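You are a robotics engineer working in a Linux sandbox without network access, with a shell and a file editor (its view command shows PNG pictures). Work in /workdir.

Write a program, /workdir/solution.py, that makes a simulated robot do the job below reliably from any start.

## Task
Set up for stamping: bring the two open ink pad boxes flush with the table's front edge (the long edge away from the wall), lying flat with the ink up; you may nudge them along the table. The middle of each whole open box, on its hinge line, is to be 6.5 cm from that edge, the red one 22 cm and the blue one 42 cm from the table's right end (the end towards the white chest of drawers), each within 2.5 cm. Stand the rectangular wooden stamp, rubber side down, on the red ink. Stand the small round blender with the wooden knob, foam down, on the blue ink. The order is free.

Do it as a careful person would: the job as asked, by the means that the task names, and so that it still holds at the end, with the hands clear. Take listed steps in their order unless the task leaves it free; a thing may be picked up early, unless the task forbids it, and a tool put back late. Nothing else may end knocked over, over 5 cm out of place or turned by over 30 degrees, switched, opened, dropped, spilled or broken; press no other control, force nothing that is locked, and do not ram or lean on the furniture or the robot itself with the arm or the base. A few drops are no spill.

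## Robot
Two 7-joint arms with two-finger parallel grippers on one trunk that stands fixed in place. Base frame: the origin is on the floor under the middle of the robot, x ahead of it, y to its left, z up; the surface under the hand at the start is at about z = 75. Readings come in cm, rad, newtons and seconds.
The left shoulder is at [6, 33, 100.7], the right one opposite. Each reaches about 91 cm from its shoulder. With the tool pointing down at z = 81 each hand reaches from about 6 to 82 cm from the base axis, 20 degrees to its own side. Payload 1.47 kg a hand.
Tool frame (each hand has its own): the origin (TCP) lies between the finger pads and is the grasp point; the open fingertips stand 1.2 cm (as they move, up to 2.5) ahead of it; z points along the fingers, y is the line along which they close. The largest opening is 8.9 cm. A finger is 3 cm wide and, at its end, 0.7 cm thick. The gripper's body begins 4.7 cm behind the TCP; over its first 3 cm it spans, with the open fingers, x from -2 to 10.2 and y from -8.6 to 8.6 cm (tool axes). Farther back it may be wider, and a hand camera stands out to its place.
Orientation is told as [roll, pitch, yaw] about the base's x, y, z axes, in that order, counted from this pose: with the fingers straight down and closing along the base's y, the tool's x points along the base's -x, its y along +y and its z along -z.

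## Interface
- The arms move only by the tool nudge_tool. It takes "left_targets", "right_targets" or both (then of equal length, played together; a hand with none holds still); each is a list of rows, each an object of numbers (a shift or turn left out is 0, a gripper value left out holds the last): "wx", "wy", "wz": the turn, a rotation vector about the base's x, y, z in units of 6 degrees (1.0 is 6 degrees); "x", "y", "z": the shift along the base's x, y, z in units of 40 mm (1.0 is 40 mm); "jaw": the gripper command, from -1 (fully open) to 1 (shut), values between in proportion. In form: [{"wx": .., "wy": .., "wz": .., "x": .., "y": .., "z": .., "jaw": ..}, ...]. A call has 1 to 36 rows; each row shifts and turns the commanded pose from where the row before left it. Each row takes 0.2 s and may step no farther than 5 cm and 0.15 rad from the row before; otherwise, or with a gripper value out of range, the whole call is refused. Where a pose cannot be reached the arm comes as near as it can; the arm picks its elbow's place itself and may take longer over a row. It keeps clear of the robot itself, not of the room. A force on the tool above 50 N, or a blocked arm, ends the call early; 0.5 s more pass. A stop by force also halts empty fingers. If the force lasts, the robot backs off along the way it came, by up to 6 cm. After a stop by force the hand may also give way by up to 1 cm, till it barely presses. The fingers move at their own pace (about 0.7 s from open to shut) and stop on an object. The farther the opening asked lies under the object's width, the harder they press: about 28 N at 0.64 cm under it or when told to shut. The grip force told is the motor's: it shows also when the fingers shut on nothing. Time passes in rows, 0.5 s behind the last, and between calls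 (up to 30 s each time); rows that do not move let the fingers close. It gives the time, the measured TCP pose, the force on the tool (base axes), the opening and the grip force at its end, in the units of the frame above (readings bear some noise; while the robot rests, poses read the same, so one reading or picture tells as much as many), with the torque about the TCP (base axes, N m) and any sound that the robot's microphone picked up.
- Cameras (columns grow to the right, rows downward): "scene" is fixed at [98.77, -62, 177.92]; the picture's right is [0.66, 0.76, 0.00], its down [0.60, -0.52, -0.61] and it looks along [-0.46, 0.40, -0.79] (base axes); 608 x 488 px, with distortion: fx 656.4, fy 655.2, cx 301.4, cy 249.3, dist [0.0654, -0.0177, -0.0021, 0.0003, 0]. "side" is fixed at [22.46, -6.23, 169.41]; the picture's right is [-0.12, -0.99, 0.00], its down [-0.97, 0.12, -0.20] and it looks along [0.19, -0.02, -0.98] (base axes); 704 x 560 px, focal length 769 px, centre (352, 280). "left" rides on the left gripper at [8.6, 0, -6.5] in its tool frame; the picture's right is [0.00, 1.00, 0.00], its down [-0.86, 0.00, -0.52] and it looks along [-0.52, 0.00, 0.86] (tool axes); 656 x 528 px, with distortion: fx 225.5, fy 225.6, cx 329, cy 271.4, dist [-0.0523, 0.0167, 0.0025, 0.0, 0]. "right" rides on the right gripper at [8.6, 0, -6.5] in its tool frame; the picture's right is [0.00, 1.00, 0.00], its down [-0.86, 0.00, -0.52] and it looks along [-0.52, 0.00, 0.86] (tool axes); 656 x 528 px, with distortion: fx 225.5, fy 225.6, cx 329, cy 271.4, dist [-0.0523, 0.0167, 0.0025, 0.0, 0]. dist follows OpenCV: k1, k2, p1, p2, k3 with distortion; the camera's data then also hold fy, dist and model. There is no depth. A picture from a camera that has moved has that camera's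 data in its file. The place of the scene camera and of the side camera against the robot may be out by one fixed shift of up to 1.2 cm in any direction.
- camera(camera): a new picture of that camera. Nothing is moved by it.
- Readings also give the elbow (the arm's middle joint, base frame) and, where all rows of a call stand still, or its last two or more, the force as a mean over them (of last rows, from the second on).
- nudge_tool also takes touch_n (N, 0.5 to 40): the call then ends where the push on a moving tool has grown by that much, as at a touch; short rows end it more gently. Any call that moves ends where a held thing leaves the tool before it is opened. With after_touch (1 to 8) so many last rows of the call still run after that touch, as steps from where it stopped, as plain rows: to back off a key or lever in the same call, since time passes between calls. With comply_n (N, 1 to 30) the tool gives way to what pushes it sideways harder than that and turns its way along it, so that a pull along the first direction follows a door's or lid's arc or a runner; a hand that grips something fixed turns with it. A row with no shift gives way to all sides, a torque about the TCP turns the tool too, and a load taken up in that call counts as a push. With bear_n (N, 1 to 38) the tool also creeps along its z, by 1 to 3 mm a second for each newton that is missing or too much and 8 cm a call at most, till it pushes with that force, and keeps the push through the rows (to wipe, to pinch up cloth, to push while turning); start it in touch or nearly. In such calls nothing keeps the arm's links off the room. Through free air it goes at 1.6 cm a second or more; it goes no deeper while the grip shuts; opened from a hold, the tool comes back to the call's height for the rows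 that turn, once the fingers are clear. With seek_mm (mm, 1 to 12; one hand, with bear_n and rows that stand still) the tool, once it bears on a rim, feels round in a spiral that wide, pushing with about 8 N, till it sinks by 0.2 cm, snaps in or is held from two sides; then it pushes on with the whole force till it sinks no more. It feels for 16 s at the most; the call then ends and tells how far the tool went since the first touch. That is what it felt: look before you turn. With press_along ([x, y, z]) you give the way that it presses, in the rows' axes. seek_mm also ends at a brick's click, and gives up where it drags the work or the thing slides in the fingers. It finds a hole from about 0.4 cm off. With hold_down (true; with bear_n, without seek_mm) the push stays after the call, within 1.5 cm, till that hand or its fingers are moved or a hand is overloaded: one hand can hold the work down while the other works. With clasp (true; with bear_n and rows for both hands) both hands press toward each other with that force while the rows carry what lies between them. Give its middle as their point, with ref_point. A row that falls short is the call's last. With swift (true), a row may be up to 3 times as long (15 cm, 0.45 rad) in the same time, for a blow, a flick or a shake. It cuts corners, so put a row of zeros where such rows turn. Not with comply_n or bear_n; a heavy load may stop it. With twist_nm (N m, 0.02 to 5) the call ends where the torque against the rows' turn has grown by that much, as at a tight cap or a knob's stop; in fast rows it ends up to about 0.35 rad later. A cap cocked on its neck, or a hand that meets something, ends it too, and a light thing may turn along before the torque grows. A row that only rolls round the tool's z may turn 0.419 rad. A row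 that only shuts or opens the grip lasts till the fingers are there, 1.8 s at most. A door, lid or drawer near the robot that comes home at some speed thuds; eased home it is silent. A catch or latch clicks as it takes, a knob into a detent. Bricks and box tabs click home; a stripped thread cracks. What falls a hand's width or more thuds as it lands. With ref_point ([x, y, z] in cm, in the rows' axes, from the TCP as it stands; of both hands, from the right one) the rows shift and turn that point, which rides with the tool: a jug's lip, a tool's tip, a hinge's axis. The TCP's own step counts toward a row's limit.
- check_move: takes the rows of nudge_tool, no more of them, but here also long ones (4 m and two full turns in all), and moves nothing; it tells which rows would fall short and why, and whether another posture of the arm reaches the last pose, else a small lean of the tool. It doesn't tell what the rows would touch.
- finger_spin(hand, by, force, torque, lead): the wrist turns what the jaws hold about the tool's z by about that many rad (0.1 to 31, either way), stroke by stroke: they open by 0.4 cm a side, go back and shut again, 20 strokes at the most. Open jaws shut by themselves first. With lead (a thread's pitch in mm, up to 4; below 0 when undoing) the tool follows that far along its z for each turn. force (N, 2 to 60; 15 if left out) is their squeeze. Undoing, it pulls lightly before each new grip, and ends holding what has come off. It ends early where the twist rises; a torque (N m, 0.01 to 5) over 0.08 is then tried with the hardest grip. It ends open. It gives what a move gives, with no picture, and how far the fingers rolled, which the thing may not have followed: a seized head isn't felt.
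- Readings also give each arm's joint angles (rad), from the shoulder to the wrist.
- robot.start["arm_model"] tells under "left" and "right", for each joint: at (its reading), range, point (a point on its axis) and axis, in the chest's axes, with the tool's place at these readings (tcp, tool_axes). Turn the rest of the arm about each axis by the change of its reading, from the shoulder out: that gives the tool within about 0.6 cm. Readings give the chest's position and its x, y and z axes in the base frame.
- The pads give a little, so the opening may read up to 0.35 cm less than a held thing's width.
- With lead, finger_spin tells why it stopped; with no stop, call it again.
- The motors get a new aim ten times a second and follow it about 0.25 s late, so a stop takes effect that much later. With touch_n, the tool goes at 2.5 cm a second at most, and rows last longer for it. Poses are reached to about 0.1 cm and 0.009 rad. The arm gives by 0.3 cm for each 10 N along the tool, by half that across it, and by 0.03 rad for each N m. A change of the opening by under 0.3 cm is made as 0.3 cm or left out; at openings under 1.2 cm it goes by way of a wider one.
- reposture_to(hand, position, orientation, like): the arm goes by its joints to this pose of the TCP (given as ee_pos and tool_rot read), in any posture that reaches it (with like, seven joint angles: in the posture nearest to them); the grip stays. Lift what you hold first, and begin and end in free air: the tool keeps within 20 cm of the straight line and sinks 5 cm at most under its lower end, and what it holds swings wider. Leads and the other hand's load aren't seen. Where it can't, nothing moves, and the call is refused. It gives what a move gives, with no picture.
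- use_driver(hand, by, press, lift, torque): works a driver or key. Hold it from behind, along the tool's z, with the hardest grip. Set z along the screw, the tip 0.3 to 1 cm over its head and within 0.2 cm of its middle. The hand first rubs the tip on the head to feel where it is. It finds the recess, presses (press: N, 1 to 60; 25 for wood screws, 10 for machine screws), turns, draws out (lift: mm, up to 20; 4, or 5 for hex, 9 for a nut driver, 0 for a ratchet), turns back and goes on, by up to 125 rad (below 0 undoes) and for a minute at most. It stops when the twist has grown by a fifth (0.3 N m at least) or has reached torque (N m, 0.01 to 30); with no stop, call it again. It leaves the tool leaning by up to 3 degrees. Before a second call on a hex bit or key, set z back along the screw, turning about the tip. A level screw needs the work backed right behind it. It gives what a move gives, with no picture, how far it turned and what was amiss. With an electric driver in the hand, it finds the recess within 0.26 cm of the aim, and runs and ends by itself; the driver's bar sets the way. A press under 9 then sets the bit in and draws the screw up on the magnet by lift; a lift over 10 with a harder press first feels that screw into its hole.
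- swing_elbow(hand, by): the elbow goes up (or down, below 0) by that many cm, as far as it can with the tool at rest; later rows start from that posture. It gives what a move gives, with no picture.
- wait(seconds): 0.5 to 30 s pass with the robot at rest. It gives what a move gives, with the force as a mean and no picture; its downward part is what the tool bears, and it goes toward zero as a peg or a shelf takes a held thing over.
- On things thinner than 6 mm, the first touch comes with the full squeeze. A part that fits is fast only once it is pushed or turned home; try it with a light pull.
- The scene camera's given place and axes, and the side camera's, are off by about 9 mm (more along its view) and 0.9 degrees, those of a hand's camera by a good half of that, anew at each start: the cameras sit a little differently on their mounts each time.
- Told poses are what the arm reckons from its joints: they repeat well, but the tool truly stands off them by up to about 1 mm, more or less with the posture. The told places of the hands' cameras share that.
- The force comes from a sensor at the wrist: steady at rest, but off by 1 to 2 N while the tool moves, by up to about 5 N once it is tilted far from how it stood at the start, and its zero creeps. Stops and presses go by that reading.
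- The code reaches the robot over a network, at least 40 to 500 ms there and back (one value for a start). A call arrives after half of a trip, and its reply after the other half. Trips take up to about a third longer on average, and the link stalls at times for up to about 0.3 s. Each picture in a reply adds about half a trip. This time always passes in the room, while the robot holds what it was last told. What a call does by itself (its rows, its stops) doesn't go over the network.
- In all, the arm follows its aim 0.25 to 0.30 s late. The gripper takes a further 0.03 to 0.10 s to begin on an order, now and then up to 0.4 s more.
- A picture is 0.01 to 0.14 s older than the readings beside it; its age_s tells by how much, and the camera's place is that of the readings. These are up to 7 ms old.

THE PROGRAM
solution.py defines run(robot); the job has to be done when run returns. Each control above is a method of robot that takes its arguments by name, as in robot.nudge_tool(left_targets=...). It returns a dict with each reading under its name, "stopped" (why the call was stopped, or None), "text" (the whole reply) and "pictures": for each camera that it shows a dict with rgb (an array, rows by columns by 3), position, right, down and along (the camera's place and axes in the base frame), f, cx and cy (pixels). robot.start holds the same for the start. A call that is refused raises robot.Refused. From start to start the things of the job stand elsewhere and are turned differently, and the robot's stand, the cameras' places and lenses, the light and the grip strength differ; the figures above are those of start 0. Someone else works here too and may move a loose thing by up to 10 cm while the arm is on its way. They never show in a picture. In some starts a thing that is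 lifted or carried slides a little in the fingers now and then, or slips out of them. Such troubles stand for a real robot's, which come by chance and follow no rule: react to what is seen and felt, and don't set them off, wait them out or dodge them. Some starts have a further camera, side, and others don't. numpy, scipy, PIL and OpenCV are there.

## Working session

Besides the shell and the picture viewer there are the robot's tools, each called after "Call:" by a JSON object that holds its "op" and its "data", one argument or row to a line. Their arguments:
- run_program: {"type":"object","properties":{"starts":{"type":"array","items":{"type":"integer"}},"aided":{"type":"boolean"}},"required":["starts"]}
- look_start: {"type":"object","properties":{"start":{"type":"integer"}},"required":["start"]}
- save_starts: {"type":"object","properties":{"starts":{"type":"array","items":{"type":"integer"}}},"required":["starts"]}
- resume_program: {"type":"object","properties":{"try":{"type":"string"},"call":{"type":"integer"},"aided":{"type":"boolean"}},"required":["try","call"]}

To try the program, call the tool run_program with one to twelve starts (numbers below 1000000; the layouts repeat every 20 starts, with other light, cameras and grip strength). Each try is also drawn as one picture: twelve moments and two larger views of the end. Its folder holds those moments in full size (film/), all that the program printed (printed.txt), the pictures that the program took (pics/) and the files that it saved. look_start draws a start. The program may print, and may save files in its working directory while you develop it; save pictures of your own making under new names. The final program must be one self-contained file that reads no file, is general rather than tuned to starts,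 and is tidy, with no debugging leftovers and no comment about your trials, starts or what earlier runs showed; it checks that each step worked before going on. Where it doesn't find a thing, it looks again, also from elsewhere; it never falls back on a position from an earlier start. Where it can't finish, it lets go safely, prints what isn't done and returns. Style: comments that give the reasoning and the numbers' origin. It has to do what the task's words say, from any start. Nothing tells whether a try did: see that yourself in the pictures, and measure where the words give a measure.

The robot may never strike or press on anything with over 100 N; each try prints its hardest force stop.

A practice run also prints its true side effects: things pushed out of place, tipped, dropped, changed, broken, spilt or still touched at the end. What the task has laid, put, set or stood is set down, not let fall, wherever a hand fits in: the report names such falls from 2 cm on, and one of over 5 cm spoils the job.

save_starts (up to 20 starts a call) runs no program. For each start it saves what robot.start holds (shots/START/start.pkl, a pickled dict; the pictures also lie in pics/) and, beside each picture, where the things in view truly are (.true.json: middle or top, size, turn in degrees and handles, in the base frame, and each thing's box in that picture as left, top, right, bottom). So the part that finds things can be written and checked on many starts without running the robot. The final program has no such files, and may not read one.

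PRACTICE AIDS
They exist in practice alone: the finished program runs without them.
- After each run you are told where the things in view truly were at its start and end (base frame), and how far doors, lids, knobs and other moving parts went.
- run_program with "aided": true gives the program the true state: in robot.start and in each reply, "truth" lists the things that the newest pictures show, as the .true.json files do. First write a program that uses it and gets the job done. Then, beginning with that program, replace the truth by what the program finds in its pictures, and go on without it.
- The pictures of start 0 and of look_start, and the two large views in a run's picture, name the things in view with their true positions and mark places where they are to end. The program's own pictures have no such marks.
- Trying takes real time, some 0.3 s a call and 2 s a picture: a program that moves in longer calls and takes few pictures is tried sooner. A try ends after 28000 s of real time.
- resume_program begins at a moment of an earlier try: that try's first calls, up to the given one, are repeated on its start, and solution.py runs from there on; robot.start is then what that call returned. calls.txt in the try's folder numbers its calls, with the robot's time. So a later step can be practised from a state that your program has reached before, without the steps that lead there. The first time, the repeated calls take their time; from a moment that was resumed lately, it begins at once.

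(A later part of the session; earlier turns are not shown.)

```bash
cd /workdir; ls runs/002_start0 runs/002_start0/pics | head -30; grep -v "^{'name" runs/002_start0/printed.txt | head -70 | cut -c1-900; python3 -c "
import pickle,cv2,numpy as np
L=pickle.load(open('runs/002_start0/log.pkl','rb'))
d={l['tag']:l['pic']['rgb'][...,::-1] for l in L}
cv2.imwrite('v/z.jpg',np.vstack([np.hstack([d[k] for k in r]) for r in ('acd','efg','hkm')]))
"
```

```text
runs/002_start0:
calls.txt
film
film.png
log.pkl
pics
printed.txt
solution.py

runs/002_start0/pics:
000_left.json
000_left.png
000_right.json
000_right.png
000_scene.json
000_scene.png
000_side.json
000_side.png
006_right.json
006_right.png
008_right.json
008_right.png
011_right.json
011_right.png
013_right.json
013_right.png
016_right.json
016_right.png
018_right.json
018_right.png
CHECK {'stopped': None, 'text': 'right hand would fall short: row 1, 2 (row 1: the arm is stretched; short by 49.3 cm and 0.0 rad; no clear posture reaches the last pose from here)', 'right hand would fall short': 'row 1, 2 (row 1: the arm is stretched; short by 49.3 cm and 0.0 rad; no clear posture reaches the last pose from here)', 'truth': [{'name': 'ink pad', 'centre': [57.4, -1.6, 75.8], 'size': [11.0, 14.4, 1.6], 'yaw': -90.0, 'tilt': 0, 'foot_top_z': [75.0, 76.6]}, {'name': 'right end of the table', 'top': [50.0, -10.0, 75.0], 'size': [60.0, 23.0], 'yaw': -90.0}, {'name': 'ink pad', 'centre': [55.0, -19.3, 75.8], 'size': [11.0, 14.4, 1.6], 'yaw': -90.0, 'tilt': 0, 'foot_top_z': [75.0, 76.6]}, {'name': 'wooden block stamp', 'centre': [58.2, -37.9, 76.2], 'size': [5.8, 3.2, 2.4], 'yaw': 84.0, 'tilt': 0, 'foot_top_z': [75.0, 77.4]}, {'name': 'ink red', 'top': [51.4, -19.3, 76.4], 'si
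CHECK {'stopped': None, 'text': 'every row is in reach', 'every row is in reach': '', 'truth': [{'name': 'ink pad', 'centre': [57.4, -1.6, 75.8], 'size': [11.0, 14.4, 1.6], 'yaw': -90.0, 'tilt': 0, 'foot_top_z': [75.0, 76.6]}, {'name': 'right end of the table', 'top': [50.0, -10.0, 75.0], 'size': [60.0, 23.0], 'yaw': -90.0}, {'name': 'ink pad', 'centre': [55.0, -19.3, 75.8], 'size': [11.0, 14.4, 1.6], 'yaw': -90.0, 'tilt': 0, 'foot_top_z': [75.0, 76.6]}, {'name': 'wooden block stamp', 'centre': [58.2, -37.9, 76.2], 'size': [5.8, 3.2, 2.4], 'yaw': 84.0, 'tilt': 0, 'foot_top_z': [75.0, 77.4]}, {'name': 'ink red', 'top': [51.4, -19.3, 76.4], 'size': [9.6, 5.8], 'yaw': -90.0}, {'name': 'foam ink blender', 'centre': [38.7, 12.0, 78.0], 'size': [3.3, 3.3, 6.1], 'yaw': 127.0, 'tilt': 0, 'foot_top_z': [75.0, 81.1]}, {'name': 'ink blue', 'top': [53.8, -1.6, 76.4], 'size': [9.6, 5.8], 'yaw': -90.0
-- rep None [] 2.9
time_s: 2.9
left_ee_pos: [44.93, 29.99, 101.99]
left_tool_rot: [0.002, 0.004, 1.57]
left_ft_force: [0.1, 0.1, -0.1]
left_ft_torque: [0.01, 0.01, -0.01]
left_gripper_width: 8.88
left_gripper_force: 0.0
left_joint angles: [0.108, -0.293, -0.03, 2.189, -0.005, 1.248, -1.489]
left_elbow: [2.59, 33.5, 130.32]
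right_ee_pos: [41.21, -33.93, 104.29]
right_tool_rot: [0.0, 0.0, 0.0]
right_ft_force: [0.2, 0.1, 0.1]
right_ft_torque: [-0.02, 0.02, -0.01]
right_gripper_width: 8.88
right_gripper_force: 0.2
right_joint angles: [-1.056, -0.667, 0.77, 2.215, 0.447, 1.454, 2.681]
right_elbow: [1.69, -18.02, 126.1]
chest position: [-0.01, 0.01, 100.71]
chest axes: [[1.0, 0.0001, 0.0], [-0.0001, 1.0, 0.0], [0.0, 0.0, 1.0]]
-- rep None [] 8.5
time_s: 8.5
left_ee_pos: [45.01, 30.02, 101.99]
left_tool_rot: [0.002, 0.002, 1.569]
left_ft_force: [0.1, 0.2, 0.0]
left_ft_torque: [-0.02, 0.01, -0.01]
left_gripper_width: 8.88
left_gripper_force: 0.0
left_joint angles: [0.11, -0.29, -0.031, 2.187, -0.007, 1.248, -1.491]
left_elbow: [2.7, 33.49, 130.3]
right_ee_pos: [47.99, -25.02, 99.96]
right_tool_rot: [0.002, -0.004, -1.571]
right_ft_force: [0.4, -0.2, 0.3]
right_ft_torque: [0.02, 0.06, 0.0]
right_gripper_width: 8.88
right_gripper_force: 0.1
right_joint angles: [0.108, -0.161, 0.077, 2.121, 0.009, 1.182, -1.391]
right_elbow: [6.41, -32.58, 130.5]
chest position: [-0.01, 0.01, 100.71]
chest axes: [[1.0, 0.0, 0.0], [0.0, 1.0, 0.0], [0.0, 0.0, 1.0]]
-- cam None ['right'] None
taken ['stopped', 'text', 'taken', 'truth', 'pictures']
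-- go None [] 10.5
right [51.45, -24.27, 91.99] [-0.004, 0.001, -1.573] [0.11, 0.031, 0.08, 2.145, 0.0, 0.969, -1.379] [ 51.4 -24.3  92. ]
time_s: 10.5
left_ee_pos: [45.0, 30.03, 101.99]
left_tool_rot: [0.002, 0.002, 1.569]
left_ft_force: [0.2, -0.2, -0.1]
left_ft_torque: [0.04, 0.01, 0.01]
left_gripper_width: 8.88
left_gripper_force: 0.1
left_joint angles: [0.11, -0.291, -0.031, 2.187, -0.007, 1.248, -1.491]
left_elbow: [2.7, 33.49, 130.3]
right_ee_pos: [51.45, -24.27, 91.99]
right_tool_rot: [-0.004, 0.001, -1.573]
right_ft_force: [-0.2, 0.2, 0.4]
right_ft_torque: [-0.03, -0.03, 0.0]
right_gripper_width: 8.88
right_gripper_force: 0.0
right_joint angles: [0.11, 0.031, 0.08, 2.145, 0.0, 0.969, -1.379]
right_elbow: [12.1, -31.9, 129.8]
right joints allow a turn about the tool's z of: [4.363, -1.571]
chest position: [-0.01, 0.01, 100.71]
chest axes: [[1.0, 0.0, 0.0], [0.0, 1.0, 0.0], [0.0, 0.0, 1.0]] ['stopped', 'text', 'time_s', 'left_ee_pos', 'left_tool_rot', 'left_ft_force', 'left_ft_torque', 'left_gripper_width', 'left_gripper_force', 'left_joint angles', 'left_elbow', 'right_ee_pos', 'right_tool_rot', 'right_ft_force', 'right_ft_torque', 'right_gripper_width', 'right_gripper_force', 'right_joint angles', 'right_elbow', "right joints allow a turn about the tool's z of", 'chest position', 'chest axes', 'truth', 'pictures']
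-- cam None ['right'] None
-- go None [] 14.3
right [51.43, -19.32, 92.07] [0.0, -0.002, -3.13] [0.195, 0.066, 0.099, 2.101, -0.009, 0.976, 0.286] [ 51.4 -19.3  92. ]
-- cam None ['right'] None
```

View /workdir/v/z.jpg

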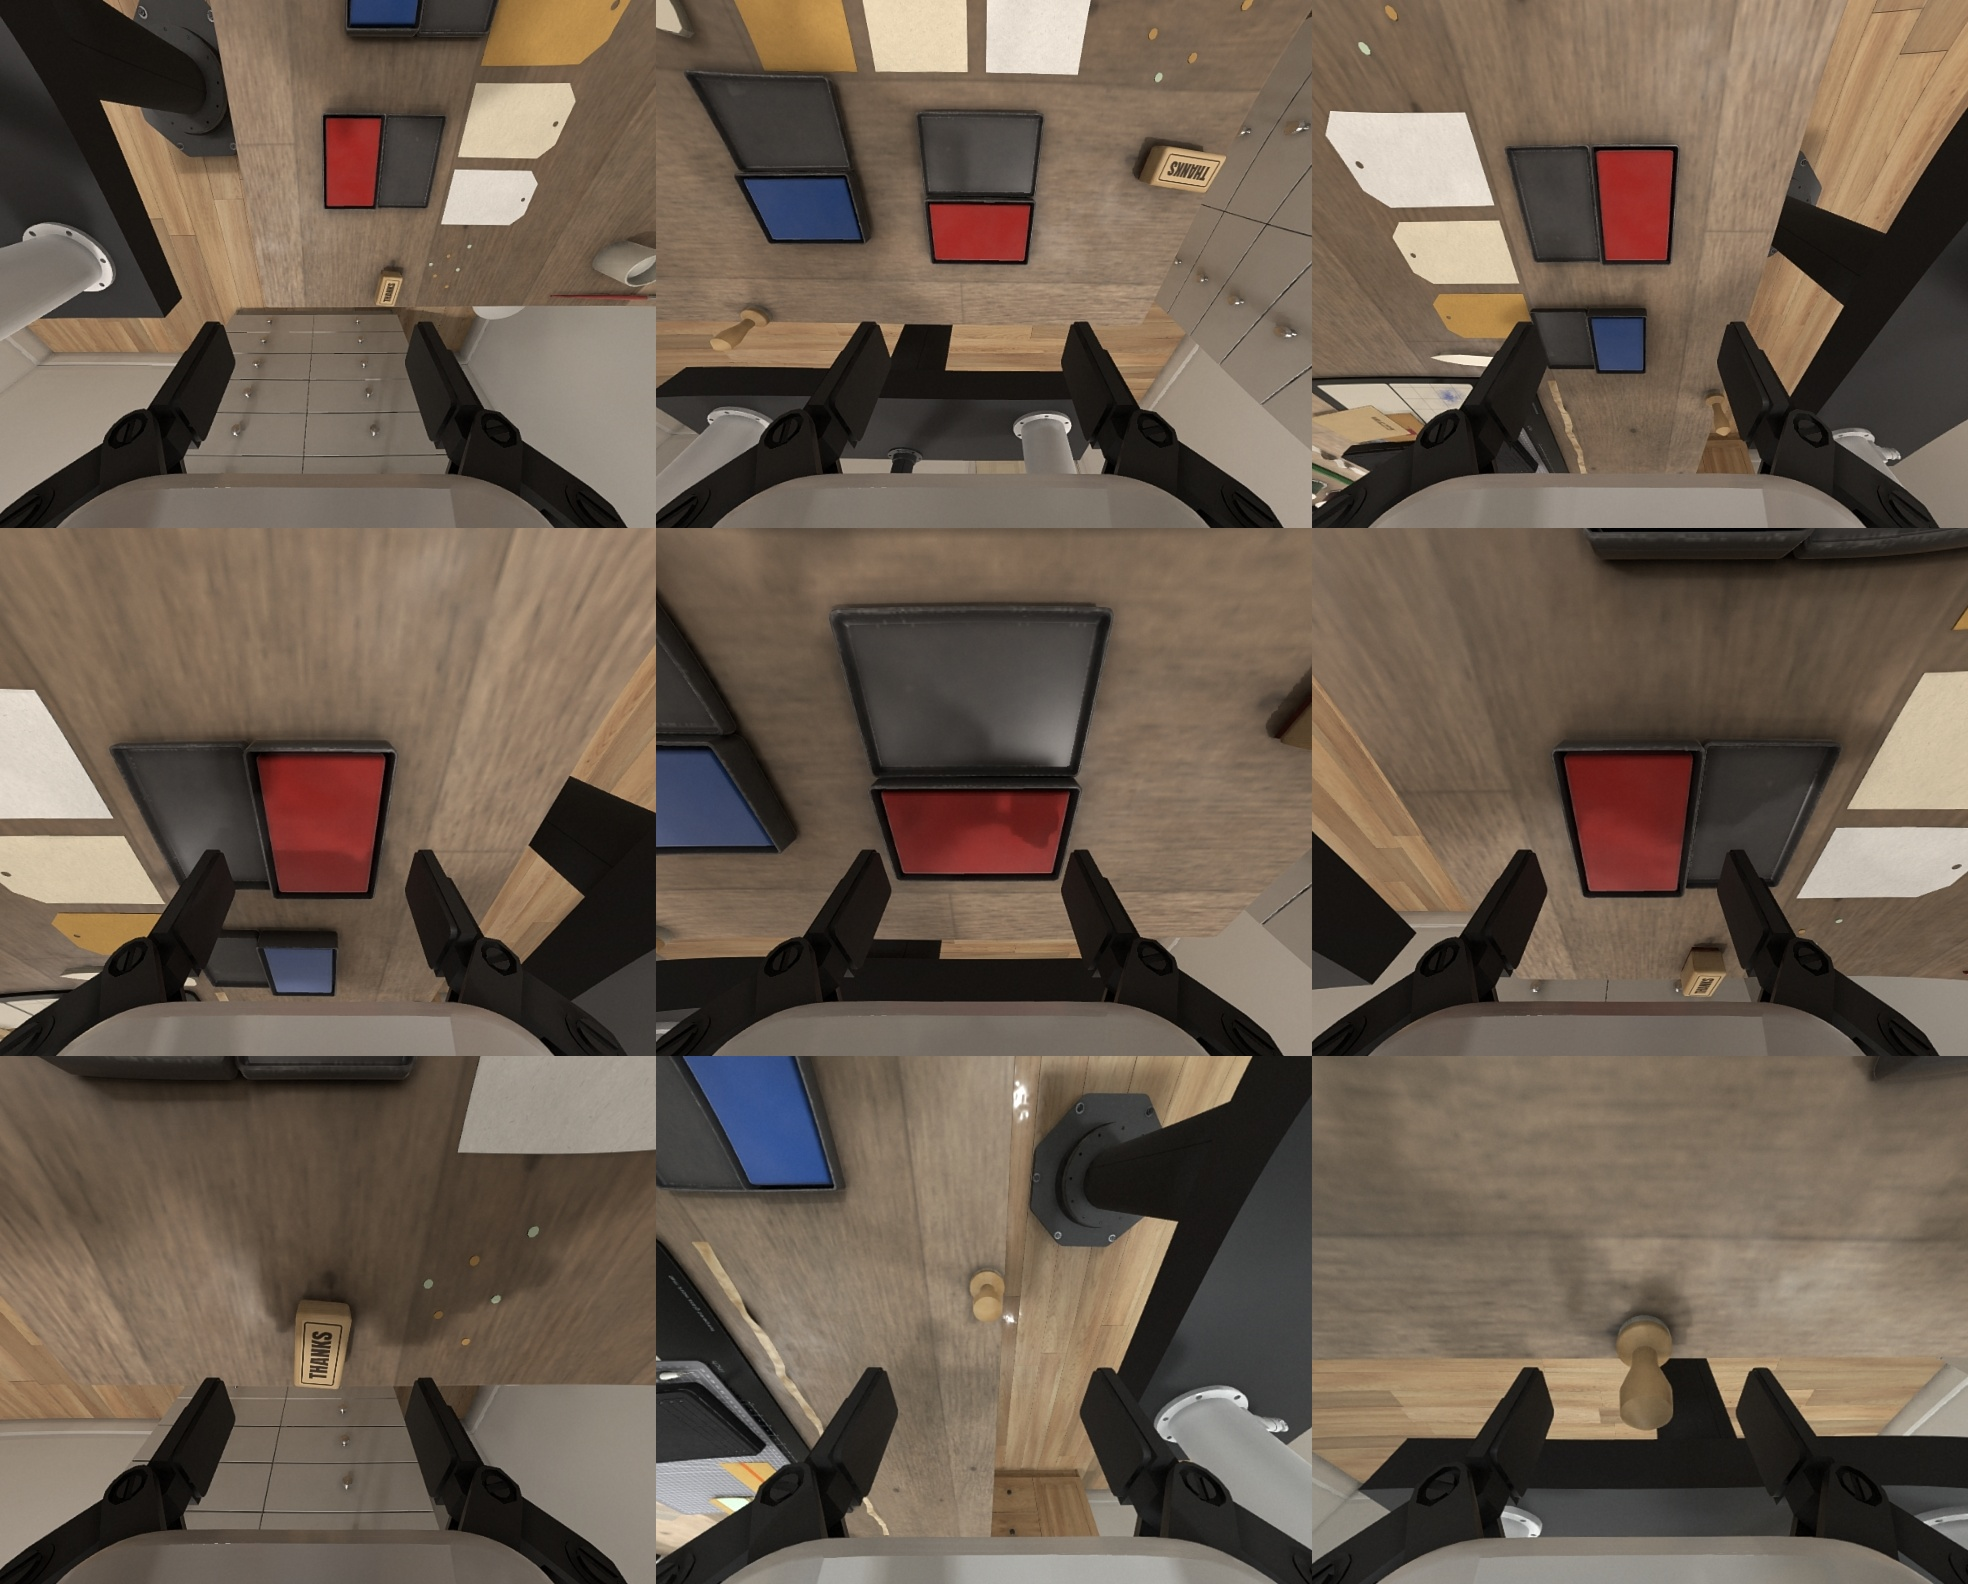

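```bash
cd /workdir; cat > solution.py <<'E'
import numpy as np, pickle, time
from scipy.spatial.transform import Rotation as Rot
PI=np.pi
def tip(w): return 1.2+5.5*np.cos(np.arcsin((w/2-0.9)/5.5))-4.204
def run(robot):
    st=dict(robot.start); log=[]; W={}
    def absorb(truth):
        for t in truth:
            if t['name']!='ink pad': 
                old=W.get(t['name'])
                k='centre' if 'centre' in t else 'top'
                if old and (np.linalg.norm(np.array(old[k])-t[k])>.25 or old.get('tilt')!=t.get('tilt')): print('   MOVED',t['name'],old[k],old['yaw'],'->',t[k],t['yaw'],t.get('tilt'))
                W[t['name']]=t
    absorb(st['truth'])
    def P(n): t=W[n]; return np.array(t.get('centre',t.get('top')))
    def upd(r):
        st.update({k:v for k,v in r.items() if k!='pictures'}); absorb(r.get('truth',[]))
        if r.get('stopped'): print('   STOP',r['stopped'])
    sg={'left':1,'right':-1}
    def yawof(h): return sg[h]*((sg[h]*st[h+'_tool_rot'][2])%(2*PI))
    def go(h,p,yaw,step=4.,jaw=None,**k):
        p0=np.array(st[h+'_ee_pos']); y0=yawof(h); r0=Rot.from_euler('xyz',st[h+'_tool_rot']); d=np.array(p)-p0
        n=int(max(1,np.ceil(np.linalg.norm(d)/step),np.ceil(abs(yaw-y0)/.14)))
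        rw=[]
        for i in range(n):
            r1=Rot.from_euler('z',y0+(yaw-y0)*(i+1)/n); rv=(r1*r0.inv()).as_rotvec(); r0=r1
            rw.append(dict(zip(('x','y','z','wx','wy','wz'),map(float,np.r_[d/n/4,np.degrees(rv)/6]))))
        if jaw is not None: rw[0]['jaw']=1-2*jaw/8.9
        rw+=[dict(x=0.)]*2
        for i in range(0,len(rw),36):
            r=robot.nudge_tool(**{h+'_targets':rw[i:i+36]},**k); upd(r)
            if r['stopped']: break
        e=np.linalg.norm(np.array(st[h+'_ee_pos'])-p)
        if e>.15 or k: print('   go',h,st[h+'_ee_pos'],np.round(p,2),'F',st[h+'_ft_force'],'w',st[h+'_gripper_width'],st[h+'_joint angles'] if e>.5 else '')
        return r
    def jaw(h,w):
        upd(robot.nudge_tool(**{h+'_targets':[dict(jaw=1-2*w/8.9),dict(x=0.),dict(x=0.)]})); print('   jaw',w,st[h+'_gripper_width'],st[h+'_gripper_force'],st[h+'_ft_force'])
    def shot(h,tag):
        r=robot.camera(camera=h); upd(r)
        log.append(dict(tag=tag,hand=h,pic=r['pictures'][h],pos=st[h+'_ee_pos'],rot=st[h+'_tool_rot'],w=st[h+'_gripper_width'],truth=dict(W)))
    def home(h):
        p=st[h+'_ee_pos']; go(h,[p[0],p[1],max(p[2],94)],yawof(h)); go(h,[40,42*sg[h],100],sg[h]*PI/2)
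    tab=P('right end of the table'); ex=tab[0]-13; ey=tab[1]-33
    for h in sg:
        upd(robot.reposture_to(hand=h,position=[40,42*sg[h],102],orientation=[0,0,sg[h]*PI/2],like=[-0.25,-0.35,0,2.25,0,1.25,-1.8]))
    for h,ink in (('right','ink red'),('left','ink blue')):
        p=P(ink)
        for i,(z,a) in enumerate(((98,.5),(94,1),(88,1.5))):
            go(h,[p[0],p[1],z],sg[h]*a*PI); shot(h,f'cal{i}')
        home(h)
    def hover(h,name,z,yaw,tag):
        for i in range(4):
            p=P(name); go(h,[p[0],p[1],z],yaw(),); shot(h,tag)
            if np.linalg.norm(P(name)[:2]-p[:2])<.3: break
        return P(name)
    for h,ink,dy in (('right','ink red',22),('left','ink blue',42)):
        print('BOX',ink)
        yw=lambda: sg[h]*PI/2+np.radians(W[ink]['yaw']+90)
        hover(h,ink,90,yw,'boxhigh')
        p=hover(h,ink,80,yw,'boxlow')
        go(h,[p[0]+.1,p[1],77.2],yw(),step=.3,touch_n=4); shot(h,'boxdown')
        if dy==22:
            go(h,[p[0]+.1,p[1],75.9],yw(),step=.08,touch_n=3); go(h,[p[0]+.1,p[1],77.2],yw())
        jaw(h,6.7); shot(h,'boxgrip')
        go(h,[ex+6.85-3.6+.1,p[1],77.25],sg[h]*PI/2,step=1.2); print('  F',st[h+'_ft_force'],st[h+'_gripper_width'])
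        go(h,[ex+6.85-3.6+.1,ey+dy,77.25],sg[h]*PI/2,step=1.2); shot(h,'boxend')
        jaw(h,8.9)
        go(h,[ex+6.85-3.6+.1,ey+dy,90],sg[h]*PI/2); shot(h,'boxcheck')
        print(' result',P(ink)-[ex+3.25,ey+dy,0],W[ink]['yaw'])
        home(h)
    for h,name,ink in (('right','wooden block stamp','ink red'),('left','foam ink blender','ink blue')):
        print('TOOL',name)
        if h=='right':
            yw=lambda: -(((-np.radians(W[name]['yaw']))-.6)%PI+.6); zg=78.1; wd=3.2; op=5.6
        else:
            yw=lambda: PI/2; zg=80.3; wd=2.1; op=5.6
        hover(h,name,92,yw,'toolhigh')
        p=hover(h,name,zg+4.5,yw,'toollow'); jaw(h,op)
        go(h,[p[0],p[1],zg],yw(),step=.5,touch_n=4); shot(h,'tooldown')
        jaw(h,wd-.7); shot(h,'toolgrip')
        go(h,[p[0],p[1],zg+2.6],yawof(h),step=1); shot(h,'toolup')
        q=P(ink); go(h,[q[0],q[1],zg+2.6],sg[h]*PI/2,step=2); print('   w',st[h+'_gripper_width'],st[h+'_ft_force']); shot(h,'toolover')
        go(h,[q[0],q[1],zg+1.0],sg[h]*PI/2,step=.08,touch_n=2.5); shot(h,'toolset')
        jaw(h,op)
        go(h,[q[0],q[1],90],sg[h]*PI/2,step=2); shot(h,'toolcheck')
        print(' result',P(name)-P(ink),W[name]['yaw'],W[name]['tilt'])
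        home(h)
    for l in log: l['pic']['rgb']=__import__('cv2').imencode('.png',l['pic']['rgb'])[1]
    pickle.dump(log,open('log.pkl','wb'))
E
```

```text
(no output)
```

Call:
{"op": "run_program", "data": {
  "starts": [0,1],
  "aided": true
}}

```text
start 0: the program ran to its end; ended at 171 s after 92 calls; force stops 0; side effects: none; picture: runs/003_start0/film.png
truly, at the start (base frame, cm): ink pad middle [57.4, -1.6, 75.8], turned -90.0 degrees; right end of the table top [50.0, -10.0, 75.0], turned -90.0 degrees; ink pad middle [55.0, -19.3, 75.8], turned -90.0 degrees; wooden block stamp middle [58.2, -37.9, 76.2], turned 84.0 degrees; ink red top [51.4, -19.3, 76.4], turned -90.0 degrees; foam ink blender middle [38.7, 12.0, 78.0], turned 127.0 degrees; ink blue top [53.8, -1.6, 76.4], turned -90.0 degrees; bone folder middle [74.0, 2.5, 75.3], turned -6.0 degrees; kraft gift tag middle [71.0, -5.5, 75.0], turned -90.0 degrees; white gift tag middle [71.0, -23.5, 75.0], turned -90.0 degrees; cream gift tag middle [71.0, -14.5, 75.0], turned -90.0 degrees
truly, at the end (base frame, cm): ink pad middle [43.8, -1.0, 75.8], turned -90.0 degrees; right end of the table top [50.0, -10.0, 75.0], turned -90.0 degrees; ink pad middle [43.8, -21.0, 75.8], turned -90.0 degrees; wooden block stamp middle [40.2, -21.0, 77.6], turned 90.0 degrees; ink red top [40.2, -21.0, 76.4], turned -90.0 degrees; foam ink blender middle [40.2, -0.9, 79.4], turned 127.0 degrees; ink blue top [40.2, -0.9, 76.4], turned -90.0 degrees; tea-stained ribbon middle [64.9, 45.0, 75.1], its own corners [[64.5, 82.4, 75.2], [64.5, 7.8, 75.0], [65.8, 7.8, 75.2], [65.8, 82.3, 75.3]], 100% lying open; punched card dot middle [65.0, -34.0, 75.0], turned 110.0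 degrees; punched card dot middle [66.2, -36.2, 75.0], turned -10.0 degrees; punched card dot middle [67.5, -32.5, 75.0], turned -90.0 degrees; punched card dot middle [69.8, -35.0, 75.0], turned -50.0 degrees; punched card dot middle [70.4, -30.8, 75.0], turned 30.0 degrees; white gift tag middle [71.0, -23.5, 75.0], turned -90.0 degrees
.0, 75.0] 110.0 0
   MOVED punched card dot [65.0, -34.0, 75.0] 110.0 -> [67.5, -32.5, 75.0] -90.0 0
   MOVED punched card dot [67.5, -32.5, 75.0] -90.0 -> [70.4, -30.8, 75.0] 30.0 0
   MOVED punched card dot [70.4, -30.8, 75.0] 30.0 -> [69.8, -35.0, 75.0] -50.0 0
   STOP stopped in row 17 (right hand): the force on the tool changed by as much as was asked; the commanded pose now lies on the row's line, as far along as the tool got
   go right [40.18, -20.99, 79.5] [ 40.2 -21.   79.1] F [0.4, 0.3, 0.6] w 3.2 
   MOVED punched card dot [69.8, -35.0, 75.0] -50.0 -> [65.0, -34.0, 75.0] 110.0 0
   MOVED punched card dot [65.0, -34.0, 75.0] 110.0 -> [67.5, -32.5, 75.0] -90.0 0
   MOVED punched card dot [67.5, -32.5, 75.0] -90.0 -> [70.4, -30.8, 75.0] 30.0 0
   MOVED punched card dot [70.4, -30.8, 75.0] 30.0 -> [69.8, -35.0, 75.0] -50.0 0
   MOVED punched card dot [69.8, -35.0, 75.0] -50.0 -> [65.0, -34.0, 75.0] 110.0 0
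   MOVED punched card dot [65.0, -34.0, 75.0] 110.0 -> [67.5, -32.5, 75.0] -90.0 0
   MOVED punched card dot [67.5, -32.5, 75.0] -90.0 -> [70.4, -30.8, 75.0] 30.0 0
   MOVED punched card dot [70.4, -30.8, 75.0] 30.0 -> [69.8, -35.0, 75.0] -50.0 0
   jaw 5.6 5.6 0.1 [0.1, 0.3, 0.4]
   MOVED punched card dot [69.8, -35.0, 75.0] -50.0 -> [65.0, -34.0, 75.0] 110.0 0
   MOVED punched card dot [65.0, -34.0, 75.0] 110.0 -> [67.5, -32.5, 75.0] -90.0 0
   MOVED punched card dot [67.5, -32.5, 75.0] -90.0 -> [70.4, -30.8, 75.0] 30.0 0
   MOVED punched card dot [70.4, -30.8, 75.0] 30.0 -> [69.8, -35.0, 75.0] -50.0 0
 result [0.  0.  1.2] 90.0 0
TOOL foam ink blender
   jaw 5.6 5.6 0.0 [-0.3, -0.2, 0.0]
   go left [38.74, 11.97, 80.28] [38.7 12.  80.3] F [-0.2, 0.2, -0.2] w 5.6 
   MOVED foam ink blender [38.7, 12.0, 78.0] 127.0 -> [38.7, 12.0, 78.1] 127.0 1
   jaw 1.4000000000000001 2.36 27.5 [-0.1, 0.1, -0.1]
   MOVED foam ink blender [38.7, 12.0, 78.1] 127.0 -> [38.7, 12.0, 80.7] 127.0 1
   MOVED foam ink blender [38.7, 12.0, 80.7] 127.0 -> [40.2, -0.9, 80.7] 127.0 1
   w 2.36 [-0.2, -0.2, 0.1]
   MOVED foam ink blender [40.2, -0.9, 80.7] 127.0 -> [40.2, -0.9, 79.5] 127.0 1
   STOP stopped in row 18 (left hand): the force on the tool changed by as much as was asked; the commanded pose now lies on the row's line, as far along as the tool got
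   go left [40.26, -0.9, 81.71] [40.2 -0.9 81.3] F [0.1, 0.1, 0.6] w 2.36 
   MOVED foam ink blender [40.2, -0.9, 79.5] 127.0 -> [40.2, -0.9, 79.4] 127.0 0
   jaw 5.6 5.56 0.0 [0.0, 0.4, 0.5]
 result [0. 0. 3.] 127.0 0

start 1: the program ran to its end; ended at 151 s after 92 calls; force stops 0; side effects: none; picture: runs/003_start1/film.png
truly, at the start (base frame, cm): ink pad middle [57.1, -1.2, 75.8], turned -90.0 degrees; right end of the table top [50.0, -10.0, 75.0], turned -90.0 degrees; ink pad middle [55.0, -16.8, 75.8], turned -90.0 degrees; wooden block stamp middle [52.3, -36.5, 76.2], turned 34.0 degrees; ink red top [51.4, -16.8, 76.4], turned -90.0 degrees; foam ink blender middle [45.6, 16.0, 78.0], turned 66.0 degrees; ink blue top [53.5, -1.2, 76.4], turned -90.0 degrees; white gift tag middle [71.0, -23.5, 75.0], turned -90.0 degrees; cream gift tag middle [71.0, -14.5, 75.0], turned -90.0 degrees
truly, at the end (base frame, cm): ink pad middle [43.9, -1.1, 75.8], turned -90.0 degrees; right end of the table top [50.0, -10.0, 75.0], turned -90.0 degrees; ink pad middle [43.8, -21.0, 75.8], turned -90.0 degrees; wooden block stamp middle [40.2, -21.0, 77.6], turned 90.0 degrees; ink red top [40.2, -21.0, 76.4], turned -90.0 degrees; foam ink blender middle [40.1, -1.3, 79.4], turned 66.0 degrees; ink blue top [40.3, -1.1, 76.4], turned -90.0 degrees; tea-stained ribbon middle [64.9, 45.0, 75.1], its own corners [[64.5, 82.4, 75.2], [64.5, 7.8, 75.0], [65.8, 7.8, 75.2], [65.8, 82.3, 75.3]], 100% lying open; punched card dot middle [67.5, -32.5, 75.0], turned -90.0 degrees; punched card dot middle [70.4, -30.8, 75.0], turned 30.0 degrees; white gift tag middle [71.0, -23.5, 75.0], turned -90.0 degrees
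   MOVED punched card dot [67.5, -32.5, 75.0] -90.0 -> [70.4, -30.8, 75.0] 30.0 0
   STOP stopped in row 16 (right hand): the force on the tool changed by as much as was asked; the commanded pose now lies on the row's line, as far along as the tool got
   go right [40.22, -20.95, 79.67] [ 40.2 -21.   79.1] F [0.5, -0.2, 0.5] w 3.2 [0.314, -0.017, 0.026, 2.634, -0.01, 0.522, -1.222]
   MOVED punched card dot [70.4, -30.8, 75.0] 30.0 -> [65.0, -34.0, 75.0] 110.0 0
   MOVED punched card dot [65.0, -34.0, 75.0] 110.0 -> [67.5, -32.5, 75.0] -90.0 0
   MOVED punched card dot [67.5, -32.5, 75.0] -90.0 -> [70.4, -30.8, 75.0] 30.0 0
   MOVED punched card dot [70.4, -30.8, 75.0] 30.0 -> [69.8, -35.0, 75.0] -50.0 0
   MOVED wooden block stamp [40.2, -21.0, 77.6] 90.0 -> [40.2, -21.0, 77.6] 90.0 0
   MOVED punched card dot [69.8, -35.0, 75.0] -50.0 -> [65.0, -34.0, 75.0] 110.0 0
   MOVED punched card dot [65.0, -34.0, 75.0] 110.0 -> [67.5, -32.5, 75.0] -90.0 0
   MOVED punched card dot [67.5, -32.5, 75.0] -90.0 -> [70.4, -30.8, 75.0] 30.0 0
   MOVED punched card dot [70.4, -30.8, 75.0] 30.0 -> [69.8, -35.0, 75.0] -50.0 0
   jaw 5.6 5.6 0.0 [0.3, 0.0, 0.3]
   MOVED punched card dot [69.8, -35.0, 75.0] -50.0 -> [65.0, -34.0, 75.0] 110.0 0
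   MOVED punched card dot [65.0, -34.0, 75.0] 110.0 -> [67.5, -32.5, 75.0] -90.0 0
   MOVED punched card dot [67.5, -32.5, 75.0] -90.0 -> [70.4, -30.8, 75.0] 30.0 0
   MOVED punched card dot [70.4, -30.8, 75.0] 30.0 -> [69.8, -35.0, 75.0] -50.0 0
 result [0.  0.  1.2] 90.0 0
TOOL foam ink blender
   jaw 5.6 5.6 0.1 [0.2, -0.2, -0.1]
   go left [45.66, 16.02, 80.27] [45.6 16.  80.3] F [0.0, 0.0, -0.3] w 5.6 
   MOVED foam ink blender [45.6, 16.0, 78.0] 66.0 -> [45.7, 16.0, 78.1] 66.0 2
   jaw 1.4000000000000001 2.35 23.4 [0.2, -0.3, -0.1]
   MOVED foam ink blender [45.7, 16.0, 78.1] 66.0 -> [45.6, 16.0, 80.7] 66.0 2
   MOVED foam ink blender [45.6, 16.0, 80.7] 66.0 -> [40.3, -1.4, 80.6] 66.0 3
   w 2.33 [0.1, -0.2, -0.3]
   MOVED foam ink blender [40.3, -1.4, 80.6] 66.0 -> [40.3, -1.4, 79.5] 66.0 3
   STOP stopped in row 16 (left hand): the force on the tool changed by as much as was asked; the commanded pose now lies on the row's line, as far along as the tool got
   go left [40.26, -1.2, 81.82] [40.3 -1.1 81.3] F [-0.1, -0.2, 0.1] w 2.33 [1.007, 0.272, -0.225, 2.173, 0.089, 0.705, -0.85]
   MOVED foam ink blender [40.3, -1.4, 79.5] 66.0 -> [40.1, -1.3, 79.4] 66.0 0
   jaw 5.6 5.6 0.1 [-0.1, -0.2, -0.1]
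 result [-0.2 -0.2  3. ] 66.0 0
```

```bash
cd /workdir; for s in 0 1; do grep -v "punched" runs/003_start$s/printed.txt | cut -c1-170 | head -42; done
```

```text
   go right [40.14, -42.01, 99.94] [ 40 -42 100] F [0.0, 0.2, -0.1] w 8.88 
BOX ink red
   go right [51.47, -19.26, 77.16] [ 51.5 -19.3  77.2] F [0.2, 0.1, 0.2] w 8.88 
   STOP stopped in row 12 (right hand): the force on the tool changed by as much as was asked; the commanded pose now lies on the row's line, as far along as the tool got
   go right [51.57, -19.23, 76.63] [ 51.5 -19.3  75.9] F [-0.2, 0.1, 1.1] w 8.88 [0.337, 0.363, -0.042, 2.22, 0.028, 0.56, -1.293]
   jaw 6.7 7.6 23.5 [0.5, 0.2, 0.5]
   MOVED ink red [51.3, -19.3, 76.4] -90.0 -> [40.2, -19.3, 76.4] -90.0 None
  F [0.4, 0.0, -0.1] 7.6
   MOVED ink red [40.2, -19.3, 76.4] -90.0 -> [40.2, -21.0, 76.5] -90.0 None
   jaw 8.9 8.88 0.1 [0.4, 0.2, 0.1]
 result [-5.00e-02  0.00e+00  7.64e+01] -90.0
BOX ink blue
   go left [53.83, -1.63, 77.2] [53.9 -1.6 77.2] F [0.3, 0.0, 0.1] w 8.88 
   jaw 6.7 7.6 23.6 [0.6, -0.3, 0.8]
   MOVED ink blue [53.7, -1.6, 76.4] -90.0 -> [40.2, -1.6, 76.4] -90.0 None
  F [0.2, -0.8, 2.3] 7.6
   MOVED ink blue [40.2, -1.6, 76.4] -90.0 -> [40.2, -0.9, 76.4] -90.0 None
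   jaw 8.9 8.88 0.0 [0.2, 0.0, -0.3]
 result [-5.00e-02  1.00e-01  7.64e+01] -90.0
TOOL wooden block stamp
   jaw 5.6 5.6 0.0 [0.2, 0.7, 0.0]
   go right [58.14, -37.89, 78.09] [ 58.2 -37.9  78.1] F [0.5, 0.4, 0.0] w 5.6 
   jaw 2.5 3.2 26.7 [0.2, 0.5, 0.2]
   MOVED wooden block stamp [58.2, -37.9, 76.2] 83.0 -> [58.2, -37.8, 78.8] 83.0 1
   MOVED wooden block stamp [58.2, -37.8, 78.8] 83.0 -> [40.1, -21.0, 78.8] 90.0 0
   w 3.2 [0.3, 0.0, 0.1]
   MOVED wooden block stamp [40.1, -21.0, 78.8] 90.0 -> [40.2, -21.0, 77.6] 90.0 0
   STOP stopped in row 17 (right hand): the force on the tool changed by as much as was asked; the commanded pose now lies on the row's line, as far along as the tool got
   go right [40.18, -20.99, 79.5] [ 40.2 -21.   79.1] F [0.4, 0.3, 0.6] w 3.2 
   jaw 5.6 5.6 0.1 [0.1, 0.3, 0.4]
 result [0.  0.  1.2] 90.0 0
TOOL foam ink blender
   jaw 5.6 5.6 0.0 [-0.3, -0.2, 0.0]
   go left [38.74, 11.97, 80.28] [38.7 12.  80.3] F [-0.2, 0.2, -0.2] w 5.6 
   MOVED foam ink blender [38.7, 12.0, 78.0] 127.0 -> [38.7, 12.0, 78.1] 127.0 1
   jaw 1.4000000000000001 2.36 27.5 [-0.1, 0.1, -0.1]
   MOVED foam ink blender [38.7, 12.0, 78.1] 127.0 -> [38.7, 12.0, 80.7] 127.0 1
   MOVED foam ink blender [38.7, 12.0, 80.7] 127.0 -> [40.2, -0.9, 80.7] 127.0 1
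   w 2.36 [-0.2, -0.2, 0.1]
   MOVED foam ink blender [40.2, -0.9, 80.7] 127.0 -> [40.2, -0.9, 79.5] 127.0 1
   STOP stopped in row 18 (left hand): the force on the tool changed by as much as was asked; the commanded pose now lies on the row's line, as far along as the tool got
   go left [40.26, -0.9, 81.71] [40.2 -0.9 81.3] F [0.1, 0.1, 0.6] w 2.36 
   go right [51.46, -16.67, 98.05] [ 51.4 -16.8  98. ] F [0.3, 0.0, -0.2] w 8.88 
   go right [40.17, -41.96, 99.95] [ 40 -42 100] F [0.2, -0.3, 0.1] w 8.88 
BOX ink red
   go right [51.51, -16.86, 77.2] [ 51.5 -16.8  77.2] F [-0.1, 0.0, 0.2] w 8.88 
   STOP stopped in row 12 (right hand): the force on the tool changed by as much as was asked; the commanded pose now lies on the row's line, as far along as the tool got
   go right [51.63, -16.82, 76.6] [ 51.5 -16.8  75.9] F [0.0, -0.1, 1.2] w 8.88 [0.377, 0.38, -0.035, 2.196, 0.014, 0.56, -1.244]
   jaw 6.7 7.6 23.2 [0.4, 0.3, 0.5]
   MOVED ink red [51.2, -16.8, 76.4] -90.0 -> [40.2, -16.7, 76.4] -90.0 None
  F [0.2, -0.2, 0.0] 7.6
   MOVED ink red [40.2, -16.7, 76.4] -90.0 -> [40.1, -21.0, 76.5] -90.0 None
   jaw 8.9 8.88 0.0 [0.3, 0.1, 0.1]
 result [-5.00e-02  0.00e+00  7.64e+01] -90.0
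BOX ink blue
   go left [53.57, -1.2, 77.24] [53.6 -1.2 77.2] F [0.3, -0.2, -0.2] w 8.88 
   jaw 6.7 7.6 23.5 [0.2, -0.1, 0.2]
   MOVED ink blue [53.5, -1.2, 76.4] -90.0 -> [40.3, -1.2, 76.4] -90.0 None
  F [0.0, -0.3, -0.1] 7.6
   jaw 8.9 8.88 0.0 [-0.2, -0.1, 0.1]
 result [ 5.00e-02 -1.00e-01  7.64e+01] -90.0
TOOL wooden block stamp
   jaw 5.6 5.6 0.1 [0.7, -0.3, 0.5]
   go right [52.25, -36.47, 78.21] [ 52.3 -36.5  78.1] F [0.5, -0.1, 0.3] w 5.6 
   jaw 2.5 3.2 16.9 [0.2, 0.1, 0.1]
   MOVED wooden block stamp [52.3, -36.5, 76.2] 34.0 -> [52.3, -36.5, 78.7] 34.0 0
   MOVED wooden block stamp [52.3, -36.5, 78.7] 34.0 -> [40.2, -21.0, 78.6] 90.0 0
   w 3.2 [0.7, -0.3, -0.5]
   MOVED wooden block stamp [40.2, -21.0, 78.6] 90.0 -> [40.2, -21.0, 77.6] 90.0 1
   STOP stopped in row 16 (right hand): the force on the tool changed by as much as was asked; the commanded pose now lies on the row's line, as far along as the tool got
   go right [40.22, -20.95, 79.67] [ 40.2 -21.   79.1] F [0.5, -0.2, 0.5] w 3.2 [0.314, -0.017, 0.026, 2.634, -0.01, 0.522, -1.222]
   MOVED wooden block stamp [40.2, -21.0, 77.6] 90.0 -> [40.2, -21.0, 77.6] 90.0 0
   jaw 5.6 5.6 0.0 [0.3, 0.0, 0.3]
 result [0.  0.  1.2] 90.0 0
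TOOL foam ink blender
   jaw 5.6 5.6 0.1 [0.2, -0.2, -0.1]
   go left [45.66, 16.02, 80.27] [45.6 16.  80.3] F [0.0, 0.0, -0.3] w 5.6 
   MOVED foam ink blender [45.6, 16.0, 78.0] 66.0 -> [45.7, 16.0, 78.1] 66.0 2
   jaw 1.4000000000000001 2.35 23.4 [0.2, -0.3, -0.1]
   MOVED foam ink blender [45.7, 16.0, 78.1] 66.0 -> [45.6, 16.0, 80.7] 66.0 2
   MOVED foam ink blender [45.6, 16.0, 80.7] 66.0 -> [40.3, -1.4, 80.6] 66.0 3
   w 2.33 [0.1, -0.2, -0.3]
   MOVED foam ink blender [40.3, -1.4, 80.6] 66.0 -> [40.3, -1.4, 79.5] 66.0 3
   STOP stopped in row 16 (left hand): the force on the tool changed by as much as was asked; the commanded pose now lies on the row's line, as far along as the tool got
```

View /workdir/runs/003_start1/film.png

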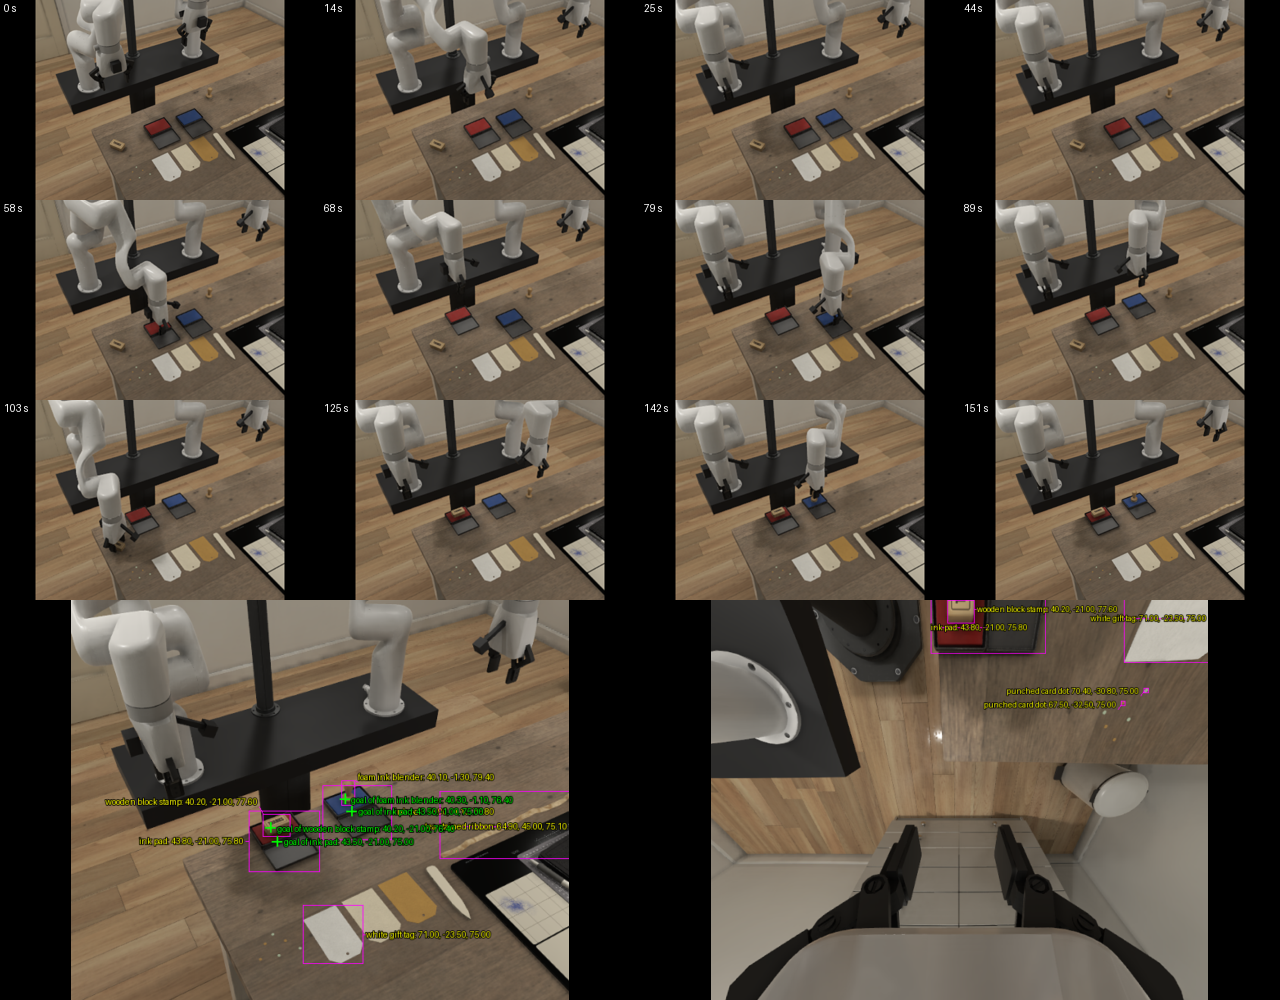

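```bash
cd /workdir; python3 - <<'E'
s=open('solution.py').read()
s=s.replace("def run(robot):\n","import builtins\ndef run(robot):\n    F=open('dbg.txt','w')\n    def print(*a): builtins.print(*a,file=F,flush=True)\n")
s=s.replace("if t['name']!='ink pad': ","if t['name'] not in ('ink pad','punched card dot'): ")
s=s.replace("if old and (np","if old and 'yaw' in t and (np")
s=s.replace("76.4]","76.4]").replace("P(ink)-[ex+3.25,ey+dy,0]","np.round(P(ink)-[ex+3.25,ey+dy,76.4],1)")
s=s.replace("p[0]+.1","p[0]+.2").replace("3.6+.1","3.6+.2")
s=s.replace("        if dy==22:\n","        if 0:\n")
s=s.replace("    for l in log: l['pic']","""    go('right',[ex+10,ey+28,96],-PI); shot('right','final'); home('right')
    go('left',[ex+10,ey+36,96],PI); shot('left','final'); home('left')
    for l in log: l['pic']""")
s=s.replace("def P(n): t=W[n]; return np.array(t.get('centre',t.get('top')))","def P(n): t=W[n]; return np.array(t.get('centre',t.get('top')))")
s=s.replace("truth=dict(W)))","truth=dict(W),seen=[t['name'] for t in r['truth']]))")
open('solution.py','w').write(s)
E
```

```text
(no output)
```

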